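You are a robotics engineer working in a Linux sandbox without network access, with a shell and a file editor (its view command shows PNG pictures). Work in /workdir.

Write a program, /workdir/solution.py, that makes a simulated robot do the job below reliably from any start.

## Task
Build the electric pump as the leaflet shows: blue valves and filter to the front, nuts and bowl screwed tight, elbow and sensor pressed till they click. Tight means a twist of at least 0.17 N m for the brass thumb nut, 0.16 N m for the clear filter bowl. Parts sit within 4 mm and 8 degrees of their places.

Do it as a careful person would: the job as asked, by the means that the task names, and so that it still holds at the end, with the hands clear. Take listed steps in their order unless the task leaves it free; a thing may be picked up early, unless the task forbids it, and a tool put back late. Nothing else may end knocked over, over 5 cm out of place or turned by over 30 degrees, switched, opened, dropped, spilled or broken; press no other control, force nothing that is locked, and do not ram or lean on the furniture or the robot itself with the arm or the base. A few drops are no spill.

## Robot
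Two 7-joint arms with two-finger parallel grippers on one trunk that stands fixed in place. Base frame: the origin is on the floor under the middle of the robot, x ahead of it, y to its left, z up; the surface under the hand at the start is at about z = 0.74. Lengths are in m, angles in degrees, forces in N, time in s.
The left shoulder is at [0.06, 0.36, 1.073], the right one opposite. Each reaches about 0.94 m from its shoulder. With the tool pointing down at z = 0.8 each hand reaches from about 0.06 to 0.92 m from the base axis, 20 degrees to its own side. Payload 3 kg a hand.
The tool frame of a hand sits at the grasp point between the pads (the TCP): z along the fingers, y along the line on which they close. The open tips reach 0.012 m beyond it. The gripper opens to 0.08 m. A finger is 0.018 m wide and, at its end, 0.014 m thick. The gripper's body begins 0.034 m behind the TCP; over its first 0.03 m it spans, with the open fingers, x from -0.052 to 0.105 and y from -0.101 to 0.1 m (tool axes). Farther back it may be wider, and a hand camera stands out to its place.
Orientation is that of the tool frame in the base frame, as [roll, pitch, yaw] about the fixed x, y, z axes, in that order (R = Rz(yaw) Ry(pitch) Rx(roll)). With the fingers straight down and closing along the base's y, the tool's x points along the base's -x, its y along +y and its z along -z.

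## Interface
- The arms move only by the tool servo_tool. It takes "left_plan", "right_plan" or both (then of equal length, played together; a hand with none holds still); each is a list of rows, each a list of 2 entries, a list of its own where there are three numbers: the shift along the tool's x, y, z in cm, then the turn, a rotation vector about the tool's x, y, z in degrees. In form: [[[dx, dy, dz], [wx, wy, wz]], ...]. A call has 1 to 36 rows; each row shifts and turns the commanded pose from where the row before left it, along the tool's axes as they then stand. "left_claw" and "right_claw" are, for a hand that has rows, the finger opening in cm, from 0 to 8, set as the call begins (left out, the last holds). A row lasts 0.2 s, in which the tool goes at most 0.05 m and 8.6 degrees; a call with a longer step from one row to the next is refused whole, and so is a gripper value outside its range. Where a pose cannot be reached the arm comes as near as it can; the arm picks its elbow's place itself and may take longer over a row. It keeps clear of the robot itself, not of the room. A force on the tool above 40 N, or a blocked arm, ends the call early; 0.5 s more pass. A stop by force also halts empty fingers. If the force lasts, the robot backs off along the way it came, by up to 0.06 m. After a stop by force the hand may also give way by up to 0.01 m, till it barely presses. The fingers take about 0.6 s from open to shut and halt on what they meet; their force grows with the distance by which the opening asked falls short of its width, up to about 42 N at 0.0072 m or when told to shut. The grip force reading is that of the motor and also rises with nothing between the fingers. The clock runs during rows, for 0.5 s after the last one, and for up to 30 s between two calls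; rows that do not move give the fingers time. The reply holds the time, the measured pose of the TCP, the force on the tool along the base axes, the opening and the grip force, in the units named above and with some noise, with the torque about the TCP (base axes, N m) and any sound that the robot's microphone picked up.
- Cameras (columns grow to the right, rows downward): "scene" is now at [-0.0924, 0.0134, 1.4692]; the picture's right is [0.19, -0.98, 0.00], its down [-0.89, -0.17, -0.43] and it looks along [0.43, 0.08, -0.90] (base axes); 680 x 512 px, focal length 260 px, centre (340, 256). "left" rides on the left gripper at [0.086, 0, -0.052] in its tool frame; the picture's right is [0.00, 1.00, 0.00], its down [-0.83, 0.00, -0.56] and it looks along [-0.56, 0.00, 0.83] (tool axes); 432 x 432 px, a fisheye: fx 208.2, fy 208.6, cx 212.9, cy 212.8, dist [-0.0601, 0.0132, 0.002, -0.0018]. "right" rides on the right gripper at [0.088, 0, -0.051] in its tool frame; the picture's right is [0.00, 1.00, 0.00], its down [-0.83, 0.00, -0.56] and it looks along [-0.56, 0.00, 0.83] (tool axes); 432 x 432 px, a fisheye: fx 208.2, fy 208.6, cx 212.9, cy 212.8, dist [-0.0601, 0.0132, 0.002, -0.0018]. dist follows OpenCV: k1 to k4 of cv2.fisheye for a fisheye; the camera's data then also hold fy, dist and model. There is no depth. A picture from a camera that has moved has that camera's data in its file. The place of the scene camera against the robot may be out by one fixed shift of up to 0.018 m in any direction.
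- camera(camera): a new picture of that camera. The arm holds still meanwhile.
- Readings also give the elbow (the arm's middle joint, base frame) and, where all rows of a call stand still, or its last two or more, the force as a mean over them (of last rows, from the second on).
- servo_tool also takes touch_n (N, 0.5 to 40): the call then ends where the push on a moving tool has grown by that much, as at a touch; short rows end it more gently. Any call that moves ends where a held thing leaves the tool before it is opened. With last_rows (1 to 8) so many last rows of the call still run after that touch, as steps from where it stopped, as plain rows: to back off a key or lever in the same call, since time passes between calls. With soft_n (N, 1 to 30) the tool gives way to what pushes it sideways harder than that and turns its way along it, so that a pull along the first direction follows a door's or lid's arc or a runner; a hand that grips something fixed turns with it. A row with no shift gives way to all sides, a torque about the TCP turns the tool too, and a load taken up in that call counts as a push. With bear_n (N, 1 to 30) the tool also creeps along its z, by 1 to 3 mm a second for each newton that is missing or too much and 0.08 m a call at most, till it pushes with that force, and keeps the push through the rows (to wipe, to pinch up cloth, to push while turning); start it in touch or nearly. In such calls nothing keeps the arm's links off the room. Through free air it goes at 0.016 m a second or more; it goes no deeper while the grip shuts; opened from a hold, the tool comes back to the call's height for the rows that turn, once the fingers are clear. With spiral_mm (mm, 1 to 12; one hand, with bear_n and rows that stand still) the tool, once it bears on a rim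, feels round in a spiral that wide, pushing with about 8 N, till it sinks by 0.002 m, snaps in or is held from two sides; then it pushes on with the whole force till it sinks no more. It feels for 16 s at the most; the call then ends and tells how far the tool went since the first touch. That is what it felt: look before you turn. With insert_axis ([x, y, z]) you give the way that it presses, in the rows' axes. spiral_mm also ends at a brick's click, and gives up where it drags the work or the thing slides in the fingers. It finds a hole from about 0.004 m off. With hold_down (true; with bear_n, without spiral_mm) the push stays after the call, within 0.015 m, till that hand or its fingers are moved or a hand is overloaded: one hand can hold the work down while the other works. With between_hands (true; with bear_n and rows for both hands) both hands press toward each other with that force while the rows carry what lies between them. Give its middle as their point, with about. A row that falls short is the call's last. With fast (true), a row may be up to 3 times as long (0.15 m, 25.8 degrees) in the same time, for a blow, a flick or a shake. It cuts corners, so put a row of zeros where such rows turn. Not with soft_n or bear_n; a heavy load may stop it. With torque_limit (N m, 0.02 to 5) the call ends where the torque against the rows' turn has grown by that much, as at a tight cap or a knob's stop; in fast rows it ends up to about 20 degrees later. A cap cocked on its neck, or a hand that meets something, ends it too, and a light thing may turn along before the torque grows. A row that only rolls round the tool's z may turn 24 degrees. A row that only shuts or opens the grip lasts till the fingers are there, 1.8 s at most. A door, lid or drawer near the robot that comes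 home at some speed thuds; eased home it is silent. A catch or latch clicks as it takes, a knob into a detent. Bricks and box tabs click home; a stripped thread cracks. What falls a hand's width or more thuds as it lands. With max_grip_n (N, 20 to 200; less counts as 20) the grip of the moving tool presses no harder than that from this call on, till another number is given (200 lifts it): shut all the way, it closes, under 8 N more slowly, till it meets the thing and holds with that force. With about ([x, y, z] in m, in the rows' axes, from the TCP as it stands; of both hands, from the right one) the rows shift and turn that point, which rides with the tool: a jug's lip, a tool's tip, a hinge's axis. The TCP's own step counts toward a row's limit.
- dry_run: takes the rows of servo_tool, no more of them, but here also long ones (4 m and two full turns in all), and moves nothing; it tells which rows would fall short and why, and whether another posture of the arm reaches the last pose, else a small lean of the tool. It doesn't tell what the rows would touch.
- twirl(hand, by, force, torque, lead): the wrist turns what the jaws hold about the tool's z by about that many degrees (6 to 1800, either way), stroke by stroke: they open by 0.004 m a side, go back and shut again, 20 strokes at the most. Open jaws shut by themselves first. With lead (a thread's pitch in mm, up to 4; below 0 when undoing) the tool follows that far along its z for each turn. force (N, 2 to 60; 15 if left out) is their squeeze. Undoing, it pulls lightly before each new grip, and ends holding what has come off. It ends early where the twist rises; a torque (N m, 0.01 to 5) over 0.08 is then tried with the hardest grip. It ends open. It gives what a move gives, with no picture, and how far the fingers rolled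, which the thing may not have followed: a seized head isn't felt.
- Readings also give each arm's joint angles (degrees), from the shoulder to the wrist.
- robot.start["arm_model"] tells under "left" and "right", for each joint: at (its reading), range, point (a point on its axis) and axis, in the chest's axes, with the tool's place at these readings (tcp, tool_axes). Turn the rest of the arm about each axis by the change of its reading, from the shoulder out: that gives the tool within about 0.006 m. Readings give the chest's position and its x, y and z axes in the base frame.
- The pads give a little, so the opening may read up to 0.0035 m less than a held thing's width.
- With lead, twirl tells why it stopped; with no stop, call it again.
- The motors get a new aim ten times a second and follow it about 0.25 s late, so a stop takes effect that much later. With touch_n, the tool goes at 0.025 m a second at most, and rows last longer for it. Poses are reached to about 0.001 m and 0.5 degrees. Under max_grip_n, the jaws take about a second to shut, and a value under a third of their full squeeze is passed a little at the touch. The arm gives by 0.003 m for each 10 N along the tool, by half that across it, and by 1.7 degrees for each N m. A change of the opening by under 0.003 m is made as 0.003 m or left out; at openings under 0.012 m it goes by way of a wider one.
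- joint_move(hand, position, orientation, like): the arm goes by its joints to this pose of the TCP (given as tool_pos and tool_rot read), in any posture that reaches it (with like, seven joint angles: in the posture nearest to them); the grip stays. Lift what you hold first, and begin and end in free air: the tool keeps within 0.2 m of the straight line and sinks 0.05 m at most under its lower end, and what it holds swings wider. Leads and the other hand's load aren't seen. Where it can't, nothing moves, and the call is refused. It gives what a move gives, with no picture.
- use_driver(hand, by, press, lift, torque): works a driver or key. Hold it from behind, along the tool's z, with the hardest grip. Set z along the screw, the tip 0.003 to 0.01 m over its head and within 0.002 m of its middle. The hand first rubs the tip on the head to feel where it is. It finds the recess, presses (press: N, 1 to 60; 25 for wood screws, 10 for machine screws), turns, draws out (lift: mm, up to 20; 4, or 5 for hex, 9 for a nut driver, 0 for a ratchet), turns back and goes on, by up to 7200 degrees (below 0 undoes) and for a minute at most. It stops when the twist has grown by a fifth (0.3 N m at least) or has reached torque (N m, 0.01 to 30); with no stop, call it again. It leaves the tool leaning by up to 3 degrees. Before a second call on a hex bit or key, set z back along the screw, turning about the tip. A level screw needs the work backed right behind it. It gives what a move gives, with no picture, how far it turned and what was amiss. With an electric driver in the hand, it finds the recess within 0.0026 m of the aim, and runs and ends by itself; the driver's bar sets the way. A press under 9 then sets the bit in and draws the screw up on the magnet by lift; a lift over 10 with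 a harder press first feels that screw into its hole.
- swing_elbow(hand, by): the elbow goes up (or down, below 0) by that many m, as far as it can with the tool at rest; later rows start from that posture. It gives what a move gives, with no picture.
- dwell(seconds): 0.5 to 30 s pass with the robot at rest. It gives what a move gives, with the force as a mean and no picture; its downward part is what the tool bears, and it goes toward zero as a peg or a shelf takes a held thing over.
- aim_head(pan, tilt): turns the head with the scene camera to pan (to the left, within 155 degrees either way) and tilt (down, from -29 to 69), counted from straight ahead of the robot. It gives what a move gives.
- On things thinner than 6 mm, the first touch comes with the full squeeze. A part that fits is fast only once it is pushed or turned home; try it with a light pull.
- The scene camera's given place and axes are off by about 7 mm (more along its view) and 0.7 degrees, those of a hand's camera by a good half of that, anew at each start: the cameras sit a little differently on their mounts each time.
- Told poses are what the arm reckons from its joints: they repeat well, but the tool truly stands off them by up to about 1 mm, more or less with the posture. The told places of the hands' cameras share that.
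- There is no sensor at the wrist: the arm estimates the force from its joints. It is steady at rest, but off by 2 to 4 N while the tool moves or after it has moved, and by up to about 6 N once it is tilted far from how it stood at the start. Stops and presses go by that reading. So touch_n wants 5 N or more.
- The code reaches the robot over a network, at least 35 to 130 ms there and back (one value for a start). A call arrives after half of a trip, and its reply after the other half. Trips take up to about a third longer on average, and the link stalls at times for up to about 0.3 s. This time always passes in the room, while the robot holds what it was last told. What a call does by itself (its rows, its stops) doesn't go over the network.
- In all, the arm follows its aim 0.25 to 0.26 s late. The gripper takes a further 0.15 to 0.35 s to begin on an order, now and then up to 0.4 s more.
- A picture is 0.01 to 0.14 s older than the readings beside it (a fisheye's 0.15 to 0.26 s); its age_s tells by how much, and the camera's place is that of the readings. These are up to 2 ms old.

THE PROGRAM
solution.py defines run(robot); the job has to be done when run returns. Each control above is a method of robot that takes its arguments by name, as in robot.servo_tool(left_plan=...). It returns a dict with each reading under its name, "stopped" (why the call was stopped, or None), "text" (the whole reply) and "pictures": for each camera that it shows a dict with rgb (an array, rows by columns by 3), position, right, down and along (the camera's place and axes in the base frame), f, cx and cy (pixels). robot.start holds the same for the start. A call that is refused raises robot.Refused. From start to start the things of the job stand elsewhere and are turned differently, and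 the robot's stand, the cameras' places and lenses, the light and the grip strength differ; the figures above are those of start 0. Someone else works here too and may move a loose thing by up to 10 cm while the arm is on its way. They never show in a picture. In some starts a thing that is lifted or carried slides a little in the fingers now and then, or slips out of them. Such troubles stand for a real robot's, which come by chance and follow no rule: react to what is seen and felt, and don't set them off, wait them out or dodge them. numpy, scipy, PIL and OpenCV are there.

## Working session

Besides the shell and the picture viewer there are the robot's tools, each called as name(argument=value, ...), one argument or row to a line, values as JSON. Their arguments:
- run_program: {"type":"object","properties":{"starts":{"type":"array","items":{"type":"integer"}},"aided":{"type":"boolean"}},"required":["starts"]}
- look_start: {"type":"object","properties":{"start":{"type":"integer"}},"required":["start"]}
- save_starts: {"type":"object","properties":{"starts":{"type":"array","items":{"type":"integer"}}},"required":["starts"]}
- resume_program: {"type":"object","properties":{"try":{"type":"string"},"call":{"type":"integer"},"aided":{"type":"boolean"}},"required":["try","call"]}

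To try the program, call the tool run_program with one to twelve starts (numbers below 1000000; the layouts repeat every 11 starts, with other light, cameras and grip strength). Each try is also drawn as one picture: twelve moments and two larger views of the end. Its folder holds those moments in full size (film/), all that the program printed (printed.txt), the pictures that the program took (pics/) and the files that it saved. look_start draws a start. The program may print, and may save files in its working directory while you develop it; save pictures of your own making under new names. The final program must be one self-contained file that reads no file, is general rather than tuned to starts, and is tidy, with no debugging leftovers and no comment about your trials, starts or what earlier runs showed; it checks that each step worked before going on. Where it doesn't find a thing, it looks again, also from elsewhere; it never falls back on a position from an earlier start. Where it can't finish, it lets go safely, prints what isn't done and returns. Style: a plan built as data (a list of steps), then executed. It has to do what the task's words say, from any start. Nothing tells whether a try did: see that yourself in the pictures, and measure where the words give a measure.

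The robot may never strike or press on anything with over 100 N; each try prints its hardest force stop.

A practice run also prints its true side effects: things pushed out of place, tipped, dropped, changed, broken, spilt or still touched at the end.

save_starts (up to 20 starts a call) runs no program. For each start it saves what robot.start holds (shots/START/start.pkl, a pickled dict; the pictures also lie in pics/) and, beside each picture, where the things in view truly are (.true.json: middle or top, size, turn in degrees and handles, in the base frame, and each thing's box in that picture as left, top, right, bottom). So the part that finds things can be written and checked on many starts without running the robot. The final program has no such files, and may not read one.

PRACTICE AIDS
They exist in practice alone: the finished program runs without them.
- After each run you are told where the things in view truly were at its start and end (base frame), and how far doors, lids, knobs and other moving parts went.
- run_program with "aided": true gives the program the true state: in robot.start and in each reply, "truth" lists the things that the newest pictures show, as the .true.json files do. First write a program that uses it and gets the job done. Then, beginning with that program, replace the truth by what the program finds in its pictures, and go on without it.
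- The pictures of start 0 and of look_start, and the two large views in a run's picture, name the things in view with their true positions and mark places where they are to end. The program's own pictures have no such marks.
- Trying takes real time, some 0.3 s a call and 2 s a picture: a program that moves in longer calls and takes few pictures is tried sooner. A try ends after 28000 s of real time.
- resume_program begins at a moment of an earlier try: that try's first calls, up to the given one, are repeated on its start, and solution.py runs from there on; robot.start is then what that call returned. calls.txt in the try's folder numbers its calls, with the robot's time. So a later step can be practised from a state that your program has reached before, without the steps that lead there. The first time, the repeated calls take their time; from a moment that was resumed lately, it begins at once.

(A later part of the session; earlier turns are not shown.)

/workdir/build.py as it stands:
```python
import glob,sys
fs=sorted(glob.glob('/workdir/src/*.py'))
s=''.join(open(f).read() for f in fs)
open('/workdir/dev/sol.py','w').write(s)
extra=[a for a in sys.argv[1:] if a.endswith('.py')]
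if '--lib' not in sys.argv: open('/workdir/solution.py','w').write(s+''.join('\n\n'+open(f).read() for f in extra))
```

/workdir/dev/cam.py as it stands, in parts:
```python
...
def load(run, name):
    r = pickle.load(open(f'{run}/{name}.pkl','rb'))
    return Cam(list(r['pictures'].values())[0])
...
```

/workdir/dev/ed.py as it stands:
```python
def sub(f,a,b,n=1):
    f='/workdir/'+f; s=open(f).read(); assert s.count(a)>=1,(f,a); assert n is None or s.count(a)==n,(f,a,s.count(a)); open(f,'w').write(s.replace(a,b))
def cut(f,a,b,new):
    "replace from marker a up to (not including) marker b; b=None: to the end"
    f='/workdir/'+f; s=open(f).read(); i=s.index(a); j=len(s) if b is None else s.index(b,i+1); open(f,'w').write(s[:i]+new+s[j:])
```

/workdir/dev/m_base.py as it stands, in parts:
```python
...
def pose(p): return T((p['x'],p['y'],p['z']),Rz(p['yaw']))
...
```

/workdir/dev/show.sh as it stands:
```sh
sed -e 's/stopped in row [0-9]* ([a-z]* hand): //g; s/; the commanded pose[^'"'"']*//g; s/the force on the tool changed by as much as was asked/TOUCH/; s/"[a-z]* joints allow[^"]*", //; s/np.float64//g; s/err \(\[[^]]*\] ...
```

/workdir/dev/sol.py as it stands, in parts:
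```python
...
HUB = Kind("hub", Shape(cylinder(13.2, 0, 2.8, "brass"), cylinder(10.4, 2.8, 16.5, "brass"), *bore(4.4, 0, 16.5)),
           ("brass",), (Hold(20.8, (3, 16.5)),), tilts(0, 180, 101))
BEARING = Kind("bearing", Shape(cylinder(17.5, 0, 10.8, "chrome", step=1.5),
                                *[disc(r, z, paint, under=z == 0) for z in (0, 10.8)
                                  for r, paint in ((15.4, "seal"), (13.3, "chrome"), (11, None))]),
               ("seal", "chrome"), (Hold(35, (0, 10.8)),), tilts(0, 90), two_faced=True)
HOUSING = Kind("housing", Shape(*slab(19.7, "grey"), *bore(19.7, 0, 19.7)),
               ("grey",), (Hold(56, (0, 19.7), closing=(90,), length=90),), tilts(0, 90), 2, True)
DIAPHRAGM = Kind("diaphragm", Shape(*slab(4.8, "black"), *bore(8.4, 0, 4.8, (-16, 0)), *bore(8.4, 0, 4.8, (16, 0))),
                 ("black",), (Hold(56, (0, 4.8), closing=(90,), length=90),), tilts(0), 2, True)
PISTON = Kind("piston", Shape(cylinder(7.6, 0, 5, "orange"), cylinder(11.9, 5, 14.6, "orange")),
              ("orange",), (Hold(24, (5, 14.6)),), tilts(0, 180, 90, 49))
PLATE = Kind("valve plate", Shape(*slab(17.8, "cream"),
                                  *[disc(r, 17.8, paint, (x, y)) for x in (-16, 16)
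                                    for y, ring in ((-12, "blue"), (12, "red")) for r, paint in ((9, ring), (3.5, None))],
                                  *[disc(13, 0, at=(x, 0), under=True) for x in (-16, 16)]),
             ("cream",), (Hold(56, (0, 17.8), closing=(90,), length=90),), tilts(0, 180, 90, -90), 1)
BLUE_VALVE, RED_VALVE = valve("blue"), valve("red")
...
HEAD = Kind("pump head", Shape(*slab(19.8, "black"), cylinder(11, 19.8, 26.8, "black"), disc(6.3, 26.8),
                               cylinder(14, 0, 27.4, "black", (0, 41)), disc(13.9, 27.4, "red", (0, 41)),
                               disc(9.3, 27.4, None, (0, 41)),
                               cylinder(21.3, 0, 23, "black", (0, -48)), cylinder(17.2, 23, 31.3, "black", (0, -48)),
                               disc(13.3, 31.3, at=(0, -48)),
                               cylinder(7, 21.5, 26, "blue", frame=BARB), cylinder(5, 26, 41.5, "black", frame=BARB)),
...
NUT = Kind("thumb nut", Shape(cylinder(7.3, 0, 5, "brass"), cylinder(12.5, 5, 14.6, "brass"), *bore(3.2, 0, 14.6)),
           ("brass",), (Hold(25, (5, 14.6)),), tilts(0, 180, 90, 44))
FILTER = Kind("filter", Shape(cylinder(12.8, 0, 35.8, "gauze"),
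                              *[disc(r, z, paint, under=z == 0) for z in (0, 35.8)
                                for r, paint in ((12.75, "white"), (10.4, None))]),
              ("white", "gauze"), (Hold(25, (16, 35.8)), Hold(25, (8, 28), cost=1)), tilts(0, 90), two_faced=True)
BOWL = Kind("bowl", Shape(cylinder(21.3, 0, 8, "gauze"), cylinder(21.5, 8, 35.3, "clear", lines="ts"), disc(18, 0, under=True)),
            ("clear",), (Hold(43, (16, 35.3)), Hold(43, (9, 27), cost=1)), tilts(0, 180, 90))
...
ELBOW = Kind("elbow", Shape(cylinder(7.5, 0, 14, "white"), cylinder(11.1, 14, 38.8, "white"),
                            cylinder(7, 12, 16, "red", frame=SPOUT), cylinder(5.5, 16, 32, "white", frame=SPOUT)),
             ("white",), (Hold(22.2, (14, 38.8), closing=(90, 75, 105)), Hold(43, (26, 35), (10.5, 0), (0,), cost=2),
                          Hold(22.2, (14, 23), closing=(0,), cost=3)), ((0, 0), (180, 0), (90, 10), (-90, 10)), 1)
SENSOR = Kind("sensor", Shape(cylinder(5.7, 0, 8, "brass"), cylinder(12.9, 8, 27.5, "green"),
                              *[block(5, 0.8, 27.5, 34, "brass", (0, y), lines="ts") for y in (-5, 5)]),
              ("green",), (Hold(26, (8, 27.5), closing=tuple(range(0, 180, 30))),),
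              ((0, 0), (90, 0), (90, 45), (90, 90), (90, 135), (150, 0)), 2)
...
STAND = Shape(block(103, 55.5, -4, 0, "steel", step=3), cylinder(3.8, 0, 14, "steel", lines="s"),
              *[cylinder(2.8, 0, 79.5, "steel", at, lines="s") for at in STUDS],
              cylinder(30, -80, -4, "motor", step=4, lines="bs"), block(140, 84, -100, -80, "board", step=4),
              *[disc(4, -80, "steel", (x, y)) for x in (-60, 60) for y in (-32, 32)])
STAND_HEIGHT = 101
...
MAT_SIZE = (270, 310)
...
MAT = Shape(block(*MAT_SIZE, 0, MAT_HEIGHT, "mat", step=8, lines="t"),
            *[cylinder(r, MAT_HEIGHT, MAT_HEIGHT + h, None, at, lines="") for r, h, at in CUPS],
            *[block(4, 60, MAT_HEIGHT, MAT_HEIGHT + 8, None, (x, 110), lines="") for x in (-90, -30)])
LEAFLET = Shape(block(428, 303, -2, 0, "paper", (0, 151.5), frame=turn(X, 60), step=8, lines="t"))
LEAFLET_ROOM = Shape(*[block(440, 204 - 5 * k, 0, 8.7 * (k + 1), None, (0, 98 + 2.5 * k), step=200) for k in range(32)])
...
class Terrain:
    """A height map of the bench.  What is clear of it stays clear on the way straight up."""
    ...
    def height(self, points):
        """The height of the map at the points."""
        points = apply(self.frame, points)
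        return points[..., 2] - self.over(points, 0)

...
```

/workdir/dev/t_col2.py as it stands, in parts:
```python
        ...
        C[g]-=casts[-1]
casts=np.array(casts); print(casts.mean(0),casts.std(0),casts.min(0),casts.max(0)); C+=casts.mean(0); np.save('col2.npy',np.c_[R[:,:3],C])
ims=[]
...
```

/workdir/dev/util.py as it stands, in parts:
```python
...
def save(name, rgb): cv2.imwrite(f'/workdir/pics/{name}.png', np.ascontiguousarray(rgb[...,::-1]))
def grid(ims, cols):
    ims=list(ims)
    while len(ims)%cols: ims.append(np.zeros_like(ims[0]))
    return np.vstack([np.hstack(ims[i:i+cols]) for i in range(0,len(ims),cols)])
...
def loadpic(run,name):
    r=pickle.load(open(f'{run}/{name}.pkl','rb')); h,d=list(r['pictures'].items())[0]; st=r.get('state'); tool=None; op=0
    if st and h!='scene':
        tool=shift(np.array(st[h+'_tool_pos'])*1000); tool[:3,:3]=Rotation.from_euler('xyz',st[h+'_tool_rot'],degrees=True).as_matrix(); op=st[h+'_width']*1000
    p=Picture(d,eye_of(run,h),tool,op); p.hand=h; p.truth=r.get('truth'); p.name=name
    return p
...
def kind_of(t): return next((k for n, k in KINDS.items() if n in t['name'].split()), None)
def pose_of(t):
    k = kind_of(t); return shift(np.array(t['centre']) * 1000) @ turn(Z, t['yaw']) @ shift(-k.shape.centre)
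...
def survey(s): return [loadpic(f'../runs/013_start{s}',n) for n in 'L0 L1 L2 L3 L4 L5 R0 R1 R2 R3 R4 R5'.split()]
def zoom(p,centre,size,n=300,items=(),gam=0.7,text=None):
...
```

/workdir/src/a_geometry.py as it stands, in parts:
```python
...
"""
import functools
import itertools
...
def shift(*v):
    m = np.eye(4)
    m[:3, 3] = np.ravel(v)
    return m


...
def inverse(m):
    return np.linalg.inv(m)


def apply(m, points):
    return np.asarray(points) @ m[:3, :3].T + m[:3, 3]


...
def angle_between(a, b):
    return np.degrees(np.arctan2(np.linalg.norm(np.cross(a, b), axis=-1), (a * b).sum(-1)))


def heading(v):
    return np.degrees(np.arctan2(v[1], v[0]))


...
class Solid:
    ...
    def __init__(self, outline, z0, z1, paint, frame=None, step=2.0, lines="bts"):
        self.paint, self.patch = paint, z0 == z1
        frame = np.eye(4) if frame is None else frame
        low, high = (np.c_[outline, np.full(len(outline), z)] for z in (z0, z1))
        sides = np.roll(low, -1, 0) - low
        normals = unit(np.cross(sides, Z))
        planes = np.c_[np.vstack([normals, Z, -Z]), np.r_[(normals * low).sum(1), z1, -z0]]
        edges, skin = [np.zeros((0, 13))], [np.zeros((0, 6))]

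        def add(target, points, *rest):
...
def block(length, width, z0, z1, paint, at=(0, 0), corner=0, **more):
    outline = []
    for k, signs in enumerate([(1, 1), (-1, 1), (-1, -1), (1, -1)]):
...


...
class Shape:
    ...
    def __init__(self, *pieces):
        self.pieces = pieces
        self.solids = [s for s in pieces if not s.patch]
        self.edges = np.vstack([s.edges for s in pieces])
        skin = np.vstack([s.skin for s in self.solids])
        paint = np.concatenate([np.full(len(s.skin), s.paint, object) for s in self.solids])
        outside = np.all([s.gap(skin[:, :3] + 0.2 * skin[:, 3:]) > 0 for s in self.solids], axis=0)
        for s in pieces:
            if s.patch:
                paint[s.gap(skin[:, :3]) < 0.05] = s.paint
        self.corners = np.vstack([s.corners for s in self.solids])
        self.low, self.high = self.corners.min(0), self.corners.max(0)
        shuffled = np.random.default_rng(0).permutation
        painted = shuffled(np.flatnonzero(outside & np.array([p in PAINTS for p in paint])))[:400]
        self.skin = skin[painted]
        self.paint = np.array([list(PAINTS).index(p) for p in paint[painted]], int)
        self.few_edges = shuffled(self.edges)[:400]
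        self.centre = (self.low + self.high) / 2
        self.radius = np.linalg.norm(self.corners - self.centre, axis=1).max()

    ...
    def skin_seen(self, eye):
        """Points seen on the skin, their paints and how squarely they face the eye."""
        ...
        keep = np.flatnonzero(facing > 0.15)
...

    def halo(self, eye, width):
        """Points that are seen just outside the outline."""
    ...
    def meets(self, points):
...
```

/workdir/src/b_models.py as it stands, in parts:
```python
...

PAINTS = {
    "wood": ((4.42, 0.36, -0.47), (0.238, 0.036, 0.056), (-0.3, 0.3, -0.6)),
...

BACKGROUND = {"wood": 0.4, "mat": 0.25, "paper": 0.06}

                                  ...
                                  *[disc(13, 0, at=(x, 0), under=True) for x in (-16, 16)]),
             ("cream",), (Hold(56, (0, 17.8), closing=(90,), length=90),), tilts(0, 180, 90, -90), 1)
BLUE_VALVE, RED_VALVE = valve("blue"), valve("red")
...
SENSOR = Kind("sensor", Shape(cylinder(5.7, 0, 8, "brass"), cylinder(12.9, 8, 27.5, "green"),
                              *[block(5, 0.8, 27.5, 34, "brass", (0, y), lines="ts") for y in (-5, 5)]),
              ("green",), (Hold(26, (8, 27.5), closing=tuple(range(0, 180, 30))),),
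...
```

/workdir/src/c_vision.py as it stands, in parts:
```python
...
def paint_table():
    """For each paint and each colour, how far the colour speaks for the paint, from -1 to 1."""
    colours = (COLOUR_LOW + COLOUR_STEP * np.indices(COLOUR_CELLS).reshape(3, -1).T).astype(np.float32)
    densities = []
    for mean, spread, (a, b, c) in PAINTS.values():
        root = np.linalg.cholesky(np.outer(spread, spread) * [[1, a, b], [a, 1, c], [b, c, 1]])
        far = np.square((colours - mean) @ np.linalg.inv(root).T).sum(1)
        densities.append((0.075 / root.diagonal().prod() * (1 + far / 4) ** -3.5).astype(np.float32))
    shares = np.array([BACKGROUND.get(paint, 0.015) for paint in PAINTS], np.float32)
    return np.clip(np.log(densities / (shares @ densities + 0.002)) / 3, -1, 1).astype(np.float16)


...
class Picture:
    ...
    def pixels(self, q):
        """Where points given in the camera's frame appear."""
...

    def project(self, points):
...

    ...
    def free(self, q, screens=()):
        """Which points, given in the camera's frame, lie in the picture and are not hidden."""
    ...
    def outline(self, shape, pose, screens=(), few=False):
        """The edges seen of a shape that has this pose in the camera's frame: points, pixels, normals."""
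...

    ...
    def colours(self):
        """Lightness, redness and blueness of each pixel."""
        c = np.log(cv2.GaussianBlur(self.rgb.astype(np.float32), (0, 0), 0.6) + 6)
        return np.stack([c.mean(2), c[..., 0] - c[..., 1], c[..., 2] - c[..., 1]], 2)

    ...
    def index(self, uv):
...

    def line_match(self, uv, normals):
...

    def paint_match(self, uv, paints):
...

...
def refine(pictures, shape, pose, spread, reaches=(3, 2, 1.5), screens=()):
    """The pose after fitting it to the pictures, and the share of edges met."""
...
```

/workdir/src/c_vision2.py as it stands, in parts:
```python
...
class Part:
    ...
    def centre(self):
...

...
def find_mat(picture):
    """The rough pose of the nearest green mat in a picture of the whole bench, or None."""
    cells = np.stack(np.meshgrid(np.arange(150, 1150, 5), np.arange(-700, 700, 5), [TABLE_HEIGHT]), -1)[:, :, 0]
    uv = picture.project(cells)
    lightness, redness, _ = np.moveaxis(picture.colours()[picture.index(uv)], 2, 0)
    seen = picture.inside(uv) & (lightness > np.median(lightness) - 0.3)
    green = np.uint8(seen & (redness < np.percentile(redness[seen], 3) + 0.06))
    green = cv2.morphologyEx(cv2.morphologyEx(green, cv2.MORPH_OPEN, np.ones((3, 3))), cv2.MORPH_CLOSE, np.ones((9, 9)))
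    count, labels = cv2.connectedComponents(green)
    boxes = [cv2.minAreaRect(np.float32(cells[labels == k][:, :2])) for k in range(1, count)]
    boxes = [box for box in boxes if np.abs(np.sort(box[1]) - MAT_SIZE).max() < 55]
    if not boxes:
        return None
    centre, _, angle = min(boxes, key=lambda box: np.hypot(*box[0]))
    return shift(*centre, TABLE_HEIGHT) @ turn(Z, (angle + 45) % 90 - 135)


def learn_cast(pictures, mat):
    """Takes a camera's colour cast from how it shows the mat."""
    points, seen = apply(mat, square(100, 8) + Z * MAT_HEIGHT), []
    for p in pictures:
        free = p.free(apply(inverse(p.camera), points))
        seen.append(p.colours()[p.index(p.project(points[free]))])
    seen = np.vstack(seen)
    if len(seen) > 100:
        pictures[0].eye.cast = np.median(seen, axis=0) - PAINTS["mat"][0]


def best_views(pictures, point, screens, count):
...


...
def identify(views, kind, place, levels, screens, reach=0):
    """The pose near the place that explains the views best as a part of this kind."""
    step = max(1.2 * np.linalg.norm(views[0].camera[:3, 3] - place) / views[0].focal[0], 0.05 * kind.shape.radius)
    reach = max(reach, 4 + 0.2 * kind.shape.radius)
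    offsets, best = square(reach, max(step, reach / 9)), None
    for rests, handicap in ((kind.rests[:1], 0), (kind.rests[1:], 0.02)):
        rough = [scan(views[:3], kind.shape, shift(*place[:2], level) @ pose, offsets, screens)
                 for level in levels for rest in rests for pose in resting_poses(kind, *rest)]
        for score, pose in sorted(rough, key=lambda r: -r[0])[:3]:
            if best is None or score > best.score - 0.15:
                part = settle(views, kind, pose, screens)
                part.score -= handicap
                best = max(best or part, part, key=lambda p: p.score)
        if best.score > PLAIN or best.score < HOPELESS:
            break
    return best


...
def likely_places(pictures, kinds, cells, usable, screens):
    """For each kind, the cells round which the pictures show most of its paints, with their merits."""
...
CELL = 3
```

```bash
cd /workdir; cat >> src/c_vision2.py <<'E'


def overlap(a, b):
    """Whether two parts would lie in one another."""
    if np.linalg.norm(a.centre - b.centre) > a.kind.shape.radius + b.kind.shape.radius:
        return False
    cores = [p.kind.shape.centre + 0.6 * (p.kind.shape.skin[:, :3] - p.kind.shape.centre) for p in (a, b)]
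    return any(q.kind.shape.meets(apply(inverse(q.pose) @ p.pose, core)) for p, q, core in zip((a, b), (b, a), cores))


def detect(pictures, wanted, cells, usable, levels_at, screens, known=(), log=None):
    """Finds parts of the wanted kinds (one entry for each piece) on the usable cells."""
    found, counts = [], collections.Counter(wanted)
    places = likely_places(pictures, counts, cells, usable, screens)
    for large in (True, False):
        guesses, others = [], list(known) + found
        for kind in counts:
            if (kind.shape.radius > 40) != large:
                continue
            rivals = sum(n for other, n in counts.items() if other.paints[0] == kind.paints[0])
            vacant = [(merit, place) for merit, place in places[kind]
                      if not any(o.kind.shape.meets(apply(inverse(o.pose), place + np.outer(range(2, 30, 4), Z))) for o in others)]
            for merit, place in vacant[:rivals + 2]:
                views = best_views(pictures, place + Z * 12, screens, 4)
                if views and merit > 0.3 * vacant[:rivals][-1][0]:
                    guesses.append(identify(views, kind, place, levels_at(place), screens))
                    if log is not None: log.append((merit, guesses[-1]))
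        for part in sorted(guesses, key=lambda p: -p.score):
            if (part.score > FAIR and sum(p.kind is part.kind for p in found) < counts[part.kind]
                    and not any(overlap(part, other) for other in list(known) + found)):
                found.append(part)
    return found


FAIR = 0.45
E
sed -i 's/^import functools/import collections\nimport functools/' src/a_geometry.py; python3 build.py --lib; cd dev; cat > t_det.py <<'E'
from util import *
import time,sys
WANT=[HUB,BEARING,HOUSING,DIAPHRAGM,PISTON,PISTON,PLATE,BLUE_VALVE,BLUE_VALVE,RED_VALVE,RED_VALVE,HEAD,NUT,NUT,FILTER,BOWL,ELBOW,SENSOR]
def go(s):
    ps=survey(s); cal=pickle.load(open(f'cal/{s}.pk','rb')); pump,mat=cal['pump'],cal['mat']; t=time.process_time()
    screens=[(STAND,pump),(MAT,mat)]+[(LEAFLET,l) for l in cal['leaf']]
    ter=Terrain(pump,[(STAND,pump),(MAT,mat)]+[(LEAFLET_ROOM,l) for l in cal['leaf']])
    cells=apply(pump,np.stack(np.meshgrid(np.arange(-560,560,CELL),np.arange(-200,238,CELL),[-STAND_HEIGHT]),-1)[:,:,0]); table=cells[0,0,2]
    usable=ter.height(cells)<table+24; 
    onmat=lambda p:(np.abs(apply(inverse(mat),p)[...,:2])-np.array(MAT_SIZE)/2).max(-1)
    cells[...,2]+=8*(onmat(cells)<0)
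    def levels(p):
        l=[table]*int(onmat(p)>-10)+[table+8]*int(onmat(p)<10)
        return l+[table+16]*int(np.linalg.norm(apply(inverse(mat),p)[:2]-(-60,110))<25)
    log=[]; found=detect(ps,WANT,cells,usable,levels,screens,log=log)
    T=pickle.load(open(f'../runs/013_start{s}/T.pkl','rb')); out=[]
    for p in found:
        c=[t for t in T if kind_of(t) is p.kind and np.linalg.norm(np.array(t['centre'])*1000-p.centre)<12]
        tilt=angle_between(p.pose[:3,2],Z)
        if not c: out.append(f'{p.kind.name}? {p.centre.round()} t{tilt:.0f} {p.score:.2f}'); continue
        e=np.linalg.norm(np.array(c[0]['centre'])*1000-p.centre-(0,0,-3.5*(p.kind is SENSOR))); dy=(heading(p.pose[:3,0])-c[0]['yaw']+180/p.kind.turns)%(360/p.kind.turns)-180/p.kind.turns if p.kind.turns else 0
        if e>3 or abs(tilt-c[0]['tilt'])>5 or abs(dy)>4 or c[0]['tilt']>0 or p.score<.65: out.append(f"{p.kind.name} e{e:.1f} t{tilt:.0f}/{c[0]['tilt']} y{dy:.0f} {p.score:.2f}")
    miss=collections.Counter(WANT)-collections.Counter(p.kind for p in found)
    false=[(round(g.score,2),g.kind.name) for m,g in log if not any(overlap(g,p) for p in found)]
    rival=[(round(g.score-p.score,2),g.kind.name[:5]+'/'+p.kind.name[:5]) for m,g in log for p in found if g.kind is not p.kind and overlap(g,p)]
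    print(s,'cpu %.0f n%d'%(time.process_time()-t,len(log)),'miss',[k.name for k in miss],out,'| false',sorted(false)[-2:],'rival',sorted(rival)[-2:],flush=True)
    pickle.dump([(p.kind.name,p.pose,p.score) for p in found],open(f'cal/{s}_found.pk','wb'))
if __name__=='__main__':
    import multiprocessing as mp
    with mp.Pool(2) as P: P.map(go,[int(a) for a in sys.argv[1:]] or range(308,319),1)
E
export OMP_NUM_THREADS=1 OPENBLAS_NUM_THREADS=1; python3 t_det.py | sed 's/np.float64//g;s/np.float32//g;s/array//g'
```

```text
308 cpu 28 n34 miss [] ['diaphragm e3.0 t0/0 y0 0.90', 'valve plate e0.6 t180/0 y-180 0.65', 'pump head e0.8 t0/0 y0 0.63', 'piston e3.8 t0/0 y0 0.84', 'hub e3.0 t0/0 y0 0.80', 'sensor? [ 505. -191.  765.] t0 0.77', 'blue valve e3.5 t6/101 y0 0.71', 'elbow e4.4 t90/90 y-0 0.52'] | false [((0.1), 'filter'), ((0.35), 'elbow')] rival [((-0.1), 'hub/thumb'), ((-0.04), 'diaph/pump ')]
309 cpu 35 n35 miss ['elbow'] ['pump head e1.0 t0/0 y1 0.60', 'bearing e1.6 t0/0 y0 0.63'] | false [((0.29), 'valve plate'), ((0.34), 'elbow')] rival [((-0.11), 'hub/thumb'), ((-0.03), 'thumb/hub')]
310 cpu 31 n35 miss ['elbow'] ['pump head e1.3 t0/0 y1 0.60', 'sensor e0.8 t0/0 y4 0.77', 'bearing e1.0 t0/0 y0 0.63'] | false [((0.28), 'housing'), ((0.3), 'valve plate')] rival [((-0.08), 'diaph/pump '), ((-0.04), 'thumb/hub')]
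311 cpu 30 n31 miss ['elbow'] ['bowl e3.6 t4/0 y0 0.77', 'blue valve e3.3 t4/101 y0 0.67', 'piston e3.5 t0/13 y0 0.66', 'bearing e1.7 t0/0 y0 0.65', 'filter e2.6 t0/0 y0 0.58'] | false [((0.37), 'elbow'), ((0.39), 'elbow')] rival [((-0.03), 'diaph/pump '), ((-0.0), 'thumb/hub')]
312 cpu 33 n30 miss ['elbow'] ['pump head e1.0 t0/0 y0 0.57', 'valve plate? [628. 257. 749.] t0 0.46', 'hub e3.0 t0/0 y0 0.70'] | false [((0.28), 'elbow'), ((0.32), 'elbow')] rival [((-0.04), 'thumb/hub'), ((-0.01), 'diaph/pump ')]
313 cpu 30 n33 miss ['bearing', 'elbow'] ['pump head e0.9 t0/0 y0 0.56', 'sensor e2.4 t0/0 y62 0.77', 'bowl e3.1 t5/0 y0 0.76', 'filter e4.6 t0/0 y0 0.62', 'hub e6.2 t180/33 y0 0.62'] | false [((0.32), 'bearing'), ((0.37), 'elbow')] rival [((-0.08), 'diaph/pump '), ((0.04), 'thumb/hub')]
314 cpu 26 n31 miss ['elbow'] ['pump head e1.2 t0/0 y-0 0.59', 'sensor e2.0 t0/0 y9 0.78', 'red valve e1.5 t10/101 y0 0.63', 'bearing e2.9 t0/0 y0 0.59'] | false [((0.06), 'filter'), ((0.3), 'elbow')] rival [((-0.1), 'diaph/pump '), ((-0.05), 'thumb/hub')]
315 cpu 25 n33 miss ['elbow'] ['valve plate e1.1 t0/0 y-180 0.76', 'pump head e2.1 t0/0 y0 0.59', 'sensor? [ 516. -194.  766.] t0 0.74', 'bowl e3.1 t5/0 y0 0.74', 'filter e1.4 t0/0 y0 0.63'] | false [((0.24), 'housing'), ((0.36), 'elbow')] rival [((-0.05), 'diaph/pump '), ((-0.04), 'thumb/hub')]
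317 cpu 27 n36 miss ['piston', 'valve plate', 'elbow'] ['pump head e1.3 t0/0 y0 0.63', 'sensor? [ 701. -236.  764.] t0 0.77', 'blue valve e3.5 t30/0 y0 0.74', 'red valve e2.7 t12/101 y0 0.68', 'bearing e1.7 t0/0 y0 0.59'] | false [((0.28), 'piston'), ((0.35), 'valve plate')] rival [((-0.04), 'hub/thumb'), ((-0.03), 'thumb/hub')]
316 cpu 35 n34 miss [] ['pump head e1.1 t0/0 y-0 0.60', 'sensor? [ 455. -141.  765.] t0 0.76', 'red valve e1.4 t12/101 y0 0.72', 'elbow? [ 375. -158.  761.] t90 0.48'] | false [((0.26), 'housing'), ((0.31), 'elbow')] rival [((-0.1), 'thumb/hub'), ((-0.08), 'diaph/pump ')]
318 cpu 25 n37 miss ['valve plate', 'elbow'] ['diaphragm e3.5 t0/0 y0 0.89', 'piston e3.3 t0/0 y0 0.80', 'piston e5.8 t0/0 y0 0.78', 'sensor e2.7 t0/0 y-85 0.76', 'bowl e4.2 t4/0 y0 0.73', 'bearing e2.7 t0/0 y0 0.64', 'filter e1.3 t0/0 y0 0.60'] | false [((0.36), 'elbow'), ((0.39), 'bowl')] rival [((-0.09), 'hub/thumb'), ((-0.01), 'thumb/hub')]
```

```bash
cd /workdir/dev; cat > v1.py <<'E'
from util import *
acc={}; ims=[]
def comps(p,shape,pose,screens):
    local=inverse(p.camera)@pose; eye=inverse(local)[:3,3]; pixel=np.linalg.norm(eye-shape.centre)/p.focal[0]; sh=lambda q:p.pixels(apply(local,q))
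    skin,paints,facing=shape.skin_seen(eye); halo=shape.halo(eye,1.5+1.5*pixel); w=facing*p.free(apply(local,skin),screens); e,uv,n=p.outline(shape,local,screens,True)
    return p.line_match(uv,n).mean(), p.paint_match(sh(skin),paints)@w/w.sum(), np.maximum(p.paint_match(sh(halo),np.bincount(paints).argmax()),0).mean()
for s in range(308,319):
    ps=survey(s); cal=pickle.load(open(f'cal/{s}.pk','rb')); screens=[(STAND,cal['pump']),(MAT,cal['mat'])]
    for t in pickle.load(open(f'../runs/013_start{s}/T.pkl','rb')):
        if t['tilt']>3: continue
        k=kind_of(t); pose=shift(.6,-.8,3.3*(k is SENSOR))@pose_of(t); v=best_views(ps,apply(pose,k.shape.centre),screens,4)
        q=refine(v,k.shape,pose,[2,2,1,0,0,2],(2,1.5),screens)[0]
        acc.setdefault(k.name,[]).append(np.mean([comps(p,k.shape,q,screens) for p in v],0))
        if (k is PLATE and s in (312,317,318)) or (k is ELBOW and s in (309,312,314)) or (k is HEAD and s in (312,313)) or (k is PISTON and s in (318,317)):
            ims+=[zoom(p,apply(q,k.shape.centre),k.shape.radius*2.6,200,[(k.shape,q)]*(i==0),text=f'{s} {p.name} '+' '.join('%.2f'%c for c in comps(p,k.shape,q,screens))) for i,p in enumerate(v[:3])]
for n,a in acc.items(): print(n,np.mean(a,0),np.min(a,0)[:2],np.max(a,0)[2].round(2))
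save('g',grid(ims,9))
E
python3 v1.py
```

```text
hub [0.62 0.89 0.11] [0.55 0.76] 0.29
bearing [0.63 0.63 0.1 ] [0.51 0.39] 0.32
housing [0.81 0.83 0.  ] [0.75 0.7 ] 0.03
diaphragm [0.71 0.87 0.  ] [0.68 0.85] 0.01
piston [0.67 0.81 0.03] [ 0.52 -0.23] 0.12
valve plate [0.81 0.73 0.01] [0.73 0.63] 0.06
blue valve [0.55 0.97 0.18] [0.49 0.93] 0.3
red valve [0.6  0.91 0.03] [0.54 0.84] 0.06
pump head [0.57 0.51 0.03] [0.53 0.39] 0.06
filter [0.57 0.82 0.13] [0.51 0.65] 0.3
thumb nut [0.78 0.97 0.02] [0.74 0.76] 0.09
bowl [0.61 0.82 0.05] [0.5  0.69] 0.1
elbow [0.57 0.75 0.09] [0.51 0.59] 0.14
sensor [0.59 0.87 0.02] [0.55 0.84] 0.03
```

View /workdir/pics/g.png

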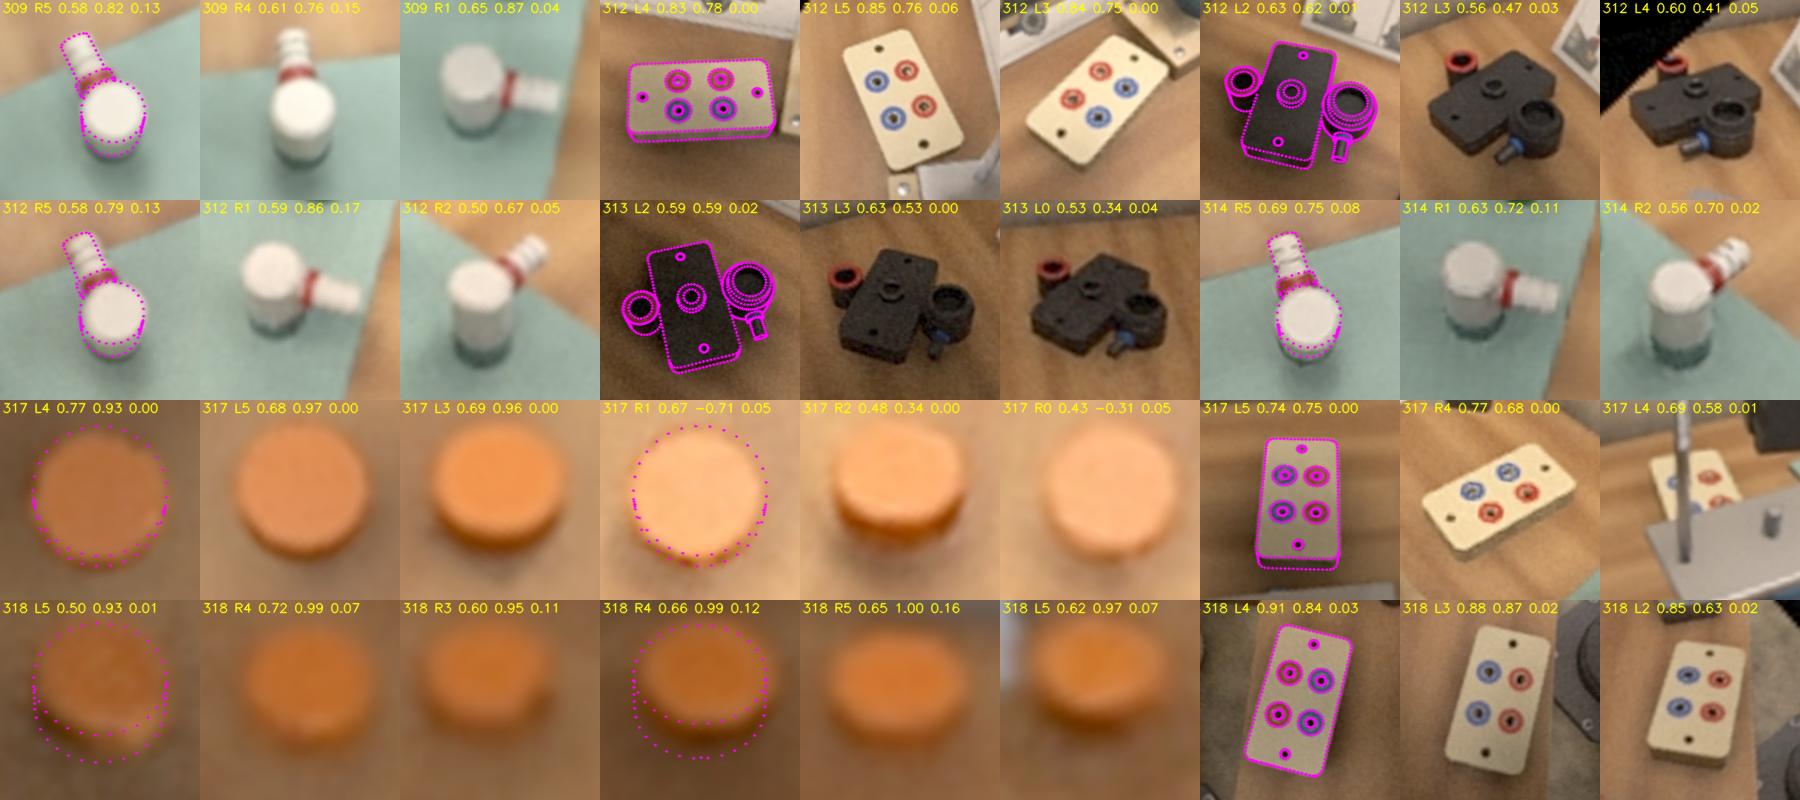

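```bash
cd /workdir; cat > dev/t_col3.py <<'E'
from util import *
from ed import *
names=list(PAINTS); R=np.load('col2.npy'); out=[]; rng=np.random.default_rng(0)
def dens(c,m,S):
    d=((c-m)@np.linalg.inv(S)*(c-m)).sum(1); return d,0.075/np.sqrt(np.linalg.det(S))*(1+d/4)**-3.5
FLOOR=np.diag([0.15**2,0.015**2,0.015**2])
def em(c,r):
    comp=[(c[r[k]>.5].mean(0),np.cov(c[r[k]>.5].T)) for k in range(len(r))]
    for _ in range(40):
        ds=[dens(c,m,S+FLOOR) for m,S in comp]; p=np.array([d[1] for d in ds]); r=p/(p.sum(0)+0.002); new=[]
        for k in range(len(comp)):
            w=r[k]*7/(4+ds[k][0]); m=w@c/w.sum(); new.append((m,((c-m).T*w)@(c-m)/r[k].sum()))
        comp=new
    return np.log(p.mean(0)+0.002).mean(),comp
f=lambda v,k:'('+', '.join((('%.'+str(k)+'f')%x).replace('-0.0'+'0'*(k-1)+' ','0') for x in v)+')'
for i,n in enumerate(names):
    c=R[R[:,2]==i,3:]; c=c[rng.permutation(len(c))[:8000]]
    if n=='motor': c=c[c[:,1]<0]
    if n=='wood': c=c[c[:,1]>0.2]
    l1,best=em(c,np.ones((1,len(c))))
    if n in ('wood','orange','brass'):
        hi=c[:,0]>np.percentile(c[:,0],{'wood':88,'orange':90,'brass':75}[n]); best=[em(c[~hi],np.ones((1,(~hi).sum())))[1][0],em(c[hi],np.ones((1,hi.sum())))[1][0]]
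        if n=='orange':
            hi=c[:,0]>4.95; print(hi.sum()); best[1]=em(c[hi&(c[:,1]>.3)],np.ones((1,(hi&(c[:,1]>.3)).sum())))[1][0]
    elif n in ('black','red','blue','steel','grey','chrome','clear','cream'):
        l2,two=max((em(c,np.array([c[:,j]>np.median(c[:,j]),c[:,j]<=np.median(c[:,j])])*1.) for j in range(3)),key=lambda r:r[0]); print(n,round(l2-l1,2),end='; ')
        if l2-l1>0.15: best=two
    for m,S in best:
        S=S+FLOOR; sd=np.sqrt(np.diag(S)); cr=(S/np.outer(sd,sd))[[0,0,1],[1,2,2]]
        out.append(f'    ("{n}", {f(m,2)}, {f(sd,3)}, {f(cr+1e-9,1)}),'.replace('-0.0,','0.0,').replace('-0.0)','0.0)'))
print(); print('\n'.join(out))
cut('src/b_models.py','COLOURS = [','PAINTS = ','COLOURS = [\n'+'\n'.join(out)+'\n]\n')
E
python3 - <<'E'
import sys; sys.path.insert(0,'dev')
from ed import *
cut('src/b_models.py','PAINTS = {','BACKGROUND =','''# How the materials look: mean, spread and correlation of lightness, redness and blueness (log scale).
COLOURS = [
]
PAINTS = list(dict.fromkeys(row[0] for row in COLOURS))
''')
sub('src/c_vision.py','''    densities = []
    for mean, spread, (a, b, c) in PAINTS.values():''','''    densities = np.zeros((len(PAINTS), len(colours)), np.float32)
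    for paint, mean, spread, (a, b, c) in COLOURS:''')
sub('src/c_vision.py','''        densities.append((0.075 / root.diagonal().prod() * (1 + far / 4) ** -3.5).astype(np.float32))''','''        rows = sum(row[0] == paint for row in COLOURS)
        densities[PAINTS.index(paint)] += 0.075 / rows / root.diagonal().prod() * (1 + far / 4) ** -3.5''')
sub('src/c_vision2.py','PAINTS["mat"][0]','next(row[1] for row in COLOURS if row[0] == "mat")')
sub('src/c_vision2.py','list(PAINTS).index','PAINTS.index'); sub('src/a_geometry.py','list(PAINTS).index','PAINTS.index')
sub('src/c_vision2.py','reach = max(reach, 4 + 0.2 * kind.shape.radius)','reach = max(reach, 3 + 0.36 * kind.shape.radius)')
sub('src/c_vision2.py','max(step, reach / 9)','max(step, reach / 6)')
sub('src/b_models.py','("cream",)','("cream", "blue", "red")')
sub('src/b_models.py','block(5, 0.8, 27.5, 34, "brass", (0, y), lines="ts")','block(5, 0.8, 27.5, 34, "brass", (0, y), step=0.6, lines="ts")')
E
cd dev; python3 t_col3.py; python3 ../build.py --lib; export OMP_NUM_THREADS=1 OPENBLAS_NUM_THREADS=1; python3 t_det.py | sed 's/np.float64//g;s/np.float32//g;s/array//g'
```

```text
1
steel 0.1; grey 0.26; black 0.28; cream 0.15; clear 0.21; blue 0.21; red 0.16; chrome 0.41; 
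    ("wood", (4.38, 0.36, -0.47), (0.241, 0.036, 0.057), (-0.2, 0.2, -0.6)),
    ("wood", (4.73, 0.33, -0.41), (0.166, 0.034, 0.046), (0.0, 0.0, -0.3)),
    ("mat", (4.79, -0.16, -0.12), (0.223, 0.022, 0.018), (0.0, -0.1, 0.1)),
    ("brass", (4.36, 0.25, -0.81), (0.306, 0.115, 0.229), (-0.3, 0.4, -0.8)),
    ("brass", (5.00, 0.16, -0.64), (0.231, 0.107, 0.209), (-0.3, 0.2, -0.9)),
    ("orange", (4.42, 0.61, -0.76), (0.286, 0.084, 0.181), (-0.3, 0.4, -0.8)),
    ("orange", (nan, nan, nan), (nan, nan, nan), (nan, nan, nan)),
    ("steel", (4.64, 0.09, -0.10), (0.267, 0.033, 0.039), (-0.2, 0.4, -0.5)),
    ("grey", (4.28, 0.12, -0.12), (0.377, 0.076, 0.081), (-0.5, 0.5, -0.9)),
    ("grey", (4.54, 0.04, -0.05), (0.226, 0.022, 0.024), (0.0, 0.1, -0.1)),
    ("black", (3.59, 0.07, -0.07), (0.235, 0.033, 0.029), (-0.1, 0.1, 0.2)),
    ("black", (3.61, 0.02, -0.14), (0.429, 0.132, 0.075), (-0.5, 0.2, -0.7)),
    ("cream", (4.96, 0.13, -0.29), (0.242, 0.025, 0.031), (-0.1, 0.3, -0.2)),
    ("cream", (4.60, 0.18, -0.31), (0.393, 0.074, 0.097), (-0.5, 0.6, -0.7)),
    ("white", (5.00, 0.04, -0.10), (0.315, 0.054, 0.029), (0.4, 0.3, -0.1)),
    ("clear", (4.91, -0.02, -0.06), (0.191, 0.044, 0.040), (0.0, 0.1, -0.7)),
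    ("clear", (4.70, -0.05, -0.08), (0.258, 0.037, 0.029), (0.4, 0.5, 0.4)),
    ("blue", (4.28, -0.32, 0.40), (0.342, 0.101, 0.072), (0.7, -0.3, -0.7)),
    ("blue", (4.36, -0.24, 0.18), (0.331, 0.063, 0.105), (0.5, -0.3, -0.7)),
    ("red", (4.24, 0.86, -0.14), (0.335, 0.133, 0.047), (-0.4, 0.5, -0.1)),
    ("red", (4.34, 0.42, -0.13), (0.350, 0.215, 0.031), (-0.3, 0.4, -0.3)),
    ("green", (4.23, -0.59, -0.53), (0.297, 0.146, 0.118), (0.5, 0.2, 0.7)),
    ("board", (4.59, 0.19, -0.31), (0.307, 0.044, 0.059), (-0.4, 0.3, -0.8)),
    ("motor", (3.96, -0.19, 0.12), (0.283, 0.095, 0.081), (-0.1, 0.4, -0.8)),
    ("gauze", (4.49, -0.07, -0.12), (0.258, 0.043, 0.032), (0.4, 0.3, 0.3)),
    ("chrome", (4.67, 0.25, -0.12), (0.275, 0.112, 0.049), (-0.3, 0.5, -0.6)),
    ("chrome", (4.24, 0.33, -0.33), (0.286, 0.052, 0.119), (-0.3, 0.6, -0.6)),
    ("seal", (4.69, 0.31, -0.11), (0.274, 0.089, 0.050), (-0.6, 0.6, -0.7)),
    ("paper", (4.92, 0.09, -0.13), (0.301, 0.031, 0.040), (-0.3, 0.4, -0.5)),/workdir/dev/t_col3.py:8: RuntimeWarning: Mean of empty slice.
  comp=[(c[r[k]>.5].mean(0),np.cov(c[r[k]>.5].T)) for k in range(len(r))]
numpy/_core/_methods.py:136: RuntimeWarning: invalid value encountered in divide
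  ret = um.true_divide(
numpy/lib/_function_base_impl.py:571: RuntimeWarning: Mean of empty slice.
  avg = a.mean(axis, **keepdims_kw)
/workdir/dev/t_col3.py:8: RuntimeWarning: Degrees of freedom <= 0 for slice
  comp=[(c[r[k]>.5].mean(0),np.cov(c[r[k]>.5].T)) for k in range(len(r))]
numpy/lib/_function_base_impl.py:2914: RuntimeWarning: divide by zero encountered in divide
  c *= np.true_divide(1, fact)
numpy/lib/_function_base_impl.py:2914: RuntimeWarning: invalid value encountered in multiply
  c *= np.true_divide(1, fact)
numpy/linalg/_linalg.py:2431: RuntimeWarning: invalid value encountered in det
  r = _umath_linalg.det(a, signature=signature)
/workdir/dev/t_col3.py:12: RuntimeWarning: invalid value encountered in divide
  w=r[k]*7/(4+ds[k][0]); m=w@c/w.sum(); new.append((m,((c-m).T*w)@(c-m)/r[k].sum()))
/workdir/dev/t_col3.py:14: RuntimeWarning: Mean of empty slice.
  return np.log(p.mean(0)+0.002).mean(),comp
numpy/_core/_methods.py:144: RuntimeWarning: invalid value encountered in scalar divide
  ret = ret.dtype.type(ret / rcount)
Traceback (most recent call last):
  File "/workdir/dev/t_det.py", line 1, in <module>
    from util import *
  File "/workdir/dev/util.py", line 2, in <module>
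    from sol import *
  File "/workdir/dev/sol.py", line 255, in <module>
    ("orange", (nan, nan, nan), (nan, nan, nan), (nan, nan, nan)),
                ^^^
NameError: name 'nan' is not defined
```

```bash
cd /workdir/dev; sed -i 's/(nan, nan, nan), (nan, nan, nan), (nan, nan, nan)/(4.85, 0.48, -0.55), (0.18, 0.06, 0.09), (-0.5, 0.5, -0.7)/' ../src/b_models.py; python3 ../build.py --lib; python3 - <<'E'
from util import *
for n in ('R0','R1','R2'):
    p=loadpic('../runs/013_start317',n); c=p.colours()-p.eye.cast
    f=lambda x,y,z:c[p.index(p.project(np.array([[x,y,z]],float)))][0]
    print(n,p.eye.cast,f(552,-339,754),f(552,-310,740),f(552,-370,740),p.rgb[p.index(p.project(np.array([[552,-339,754.]])))])
E
export OMP_NUM_THREADS=1 OPENBLAS_NUM_THREADS=1; python3 t_det.py | sed 's/np.float64//g;s/np.float32//g;s/array//g'
```

```text
R0 [ 0.26  0.06 -0.05] [ 4.86  0.37 -0.43] [ 4.59  0.34 -0.44] [ 4.67  0.29 -0.39] [[255 166 101]]
R1 [ 0.26  0.06 -0.05] [ 4.86  0.35 -0.45] [ 4.61  0.35 -0.44] [ 4.71  0.28 -0.35] [[255 167  98]]
R2 [ 0.26  0.06 -0.05] [ 4.77  0.44 -0.54] [ 4.51  0.35 -0.41] [ 4.69  0.33 -0.43] [[255 151  81]]
308 cpu 35 n37 miss [] ['diaphragm e3.0 t0/0 y0 0.90', 'piston e3.8 t0/0 y0 0.84', 'hub e3.0 t0/0 y0 0.80', 'blue valve e3.5 t6/101 y0 0.71', 'elbow e4.4 t90/90 y-0 0.53', 'sensor? [ 506. -191.  765.] t4 0.47'] | false [((0.16), 'filter'), ((0.41), 'elbow')] rival [((-0.1), 'hub/thumb'), ((-0.06), 'diaph/pump ')]
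309 cpu 39 n35 miss ['elbow'] ['filter e3.8 t0/0 y0 0.72', 'bearing e1.6 t0/0 y0 0.65', 'sensor e2.5 t0/0 y-0 0.51'] | false [((0.42), 'valve plate'), ((0.43), 'valve plate')] rival [((-0.11), 'hub/thumb'), ((-0.03), 'thumb/hub')]
310 cpu 37 n35 miss ['elbow'] ['pump head e1.4 t0/0 y1 0.64', 'sensor e0.7 t150/0 y-27 0.49'] | false [((0.37), 'elbow'), ((0.44), 'elbow')] rival [((-0.11), 'hub/thumb'), ((-0.04), 'thumb/hub')]
311 cpu 37 n36 miss ['elbow'] ['bowl e3.5 t4/0 y0 0.78', 'blue valve e3.3 t4/101 y0 0.66', 'piston e3.5 t0/13 y0 0.66', 'filter e2.7 t0/0 y0 0.61', 'sensor e1.1 t0/0 y0 0.49'] | false [((0.4), 'elbow'), ((0.44), 'elbow')] rival [((-0.11), 'hub/thumb'), ((-0.0), 'thumb/hub')]
312 cpu 32 n34 miss ['elbow'] ['pump head e1.1 t0/0 y0 0.63', 'hub e3.0 t0/0 y0 0.70', 'sensor e1.5 t150/0 y-22 0.52'] | false [((0.34), 'elbow'), ((0.37), 'elbow')] rival [((-0.04), 'thumb/hub'), ((-0.03), 'diaph/pump ')]
313 cpu 34 n35 miss ['bearing', 'elbow'] ['pump head e0.9 t0/0 y0 0.64', 'bowl e3.1 t5/0 y0 0.77', 'filter e4.6 t0/0 y0 0.62', 'hub e6.2 t180/33 y0 0.62', 'sensor e2.3 t0/0 y60 0.49'] | false [((0.33), 'bearing'), ((0.42), 'elbow')] rival [((-0.1), 'hub/thumb'), ((0.05), 'thumb/hub')]
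314 cpu 31 n35 miss ['elbow'] ['pump head e1.2 t0/0 y-0 0.64', 'red valve e1.5 t10/101 y0 0.64', 'sensor e1.9 t0/0 y-3 0.48'] | false [((0.28), 'bearing'), ((0.35), 'elbow')] rival [((-0.11), 'hub/thumb'), ((-0.05), 'thumb/hub')]
315 cpu 27 n35 miss ['elbow'] ['pump head e1.8 t0/0 y0 0.64', 'bowl e3.2 t5/0 y0 0.75', 'filter e3.4 t0/0 y0 0.65', 'sensor? [ 516. -195.  766.] t0 0.47'] | false [((0.2), 'piston'), ((0.37), 'elbow')] rival [((-0.07), 'hub/thumb'), ((-0.05), 'thumb/hub')]
317 cpu 29 n35 miss ['piston', 'elbow'] ['blue valve e3.5 t30/0 y0 0.74', 'red valve e2.7 t12/101 y0 0.68', 'sensor? [ 701. -237.  764.] t0 0.48'] | false [((0.35), 'piston'), ((0.42), 'elbow')] rival [((-0.04), 'hub/thumb'), ((-0.03), 'thumb/hub')]
316 cpu 32 n36 miss [] ['red valve e1.4 t12/101 y0 0.72', 'elbow? [ 375. -159.  760.] t92 0.49', 'sensor? [ 455. -141.  765.] t0 0.49'] | false [((0.22), 'red valve'), ((0.35), 'elbow')] rival [((-0.11), 'thumb/hub'), ((-0.1), 'hub/thumb')]
318 cpu 33 n36 miss ['elbow'] ['diaphragm e3.5 t0/0 y0 0.89', 'piston e3.3 t0/0 y0 0.80', 'piston e5.8 t0/0 y0 0.78', 'bowl e4.3 t4/0 y0 0.76', 'filter e1.3 t0/0 y0 0.60', 'sensor e3.1 t150/0 y-40 0.46'] | false [((0.36), 'bowl'), ((0.38), 'elbow')] rival [((-0.09), 'hub/thumb'), ((-0.01), 'thumb/hub')]
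```

```bash
cd /workdir; python3 - <<'E'
import sys; sys.path.insert(0,'dev')
from ed import *
sub('src/a_geometry.py','self.paint, self.patch = paint, z0 == z1','self.paint, self.patch, self.step = paint, z0 == z1, step')
sub('src/a_geometry.py','''        shuffled = np.random.default_rng(0).permutation
        painted = shuffled(np.flatnonzero(outside & np.array([p in PAINTS for p in paint])))[:400]
''','''        random = np.random.default_rng(0)
        areas = np.concatenate([np.full(len(s.skin), s.step ** 2) for s in self.solids])
        order = np.argsort(random.exponential(1 / areas))
        painted = order[(outside & np.array([p in PAINTS for p in paint]))[order]][:400]
''')
sub('src/a_geometry.py','shuffled(self.edges)','random.permutation(self.edges)')
sub('src/b_models.py','(4.85, 0.48, -0.55), (0.18, 0.06, 0.09), (-0.5, 0.5, -0.7)','(4.86, 0.54, -0.52), (0.180, 0.060, 0.090), (-0.3, 0.5, -0.5)')
sub('src/c_vision.py','''        """Lightness, redness and blueness of each pixel."""
        c = np.log(cv2.GaussianBlur(self.rgb.astype(np.float32), (0, 0), 0.6) + 6)
''','''        """Lightness, redness and blueness of each pixel.  A red at its limit counts as somewhat more."""
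        c = cv2.GaussianBlur(self.rgb.astype(np.float32), (0, 0), 0.6)
        c[..., 0] += 4 * np.maximum(c[..., 0] - 245, 0) * (c[..., 1] < 200)
        c = np.log(c + 6)
''')
sub('dev/t_det.py',"    miss=collections","    if len(sys.argv)>1: print([(round(m,2),g.centre.round(),round(g.score,2),round(angle_between(g.pose[:3,2],Z))) for m,g in log if g.kind is ELBOW],[t['centre'] for t in T if kind_of(t) is ELBOW])\n    miss=collections")
E
python3 build.py --lib; cd dev;  export OMP_NUM_THREADS=1 OPENBLAS_NUM_THREADS=1; python3 t_det.py 317 312 | sed 's/np.float64//g;s/np.float32//g;s/array//g'
```

```text
[((0.58), ([ 826., -227.,  767.]), (0.25), 0), ((0.26), ([ 789., -173.,  767.]), (0.32), 0), ((0.19), ([706., 337., 749.]), (0.38), 90)] [[0.635, -0.246, 0.769]]
317 cpu 33 n35 miss ['elbow'] ['blue valve e3.5 t30/0 y0 0.74', 'red valve e2.7 t12/101 y0 0.69', 'sensor? [ 701. -237.  764.] t0 0.66', 'bearing e1.7 t0/0 y0 0.64', 'piston e3.3 t0/0 y0 0.64'] | false [((0.14), 'valve plate'), ((0.38), 'elbow')] rival [((-0.05), 'hub/thumb'), ((-0.03), 'thumb/hub')]
[((0.6), ([ 755., -191.,  767.]), (0.29), 0), ((0.37), ([ 704., -290.,  759.]), (0.32), 0), ((0.36), ([ 702., -347.,  759.]), (0.28), 180)] [[0.589, -0.2, 0.769]]
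312 cpu 37 n34 miss ['elbow'] ['hub e3.0 t0/0 y0 0.72'] | false [((0.28), 'elbow'), ((0.32), 'elbow')] rival [((-0.06), 'hub/thumb'), ((-0.05), 'thumb/hub')]
```

```bash
cd /workdir/dev; cat > v1.py <<'E'
from util import *
s=317; ps=survey(s); cal=pickle.load(open(f'cal/{s}.pk','rb')); pump,mat=cal['pump'],cal['mat']
ims=[]
for p in (ps[7],ps[11]):
    uv=np.stack(np.meshgrid(np.arange(432),np.arange(432)),-1)*1.
    ims.append(p.rgb[::-1,::-1])
    for n in ('white','clear','gauze'): ims.append(np.repeat((127+127*p.paint_match(uv,PAINTS.index(n)))[::-1,::-1,None],3,2).astype(np.uint8))
save('g',grid([i[80:] for i in ims],4))
E
python3 v1.py
```

```text
(no output)
```

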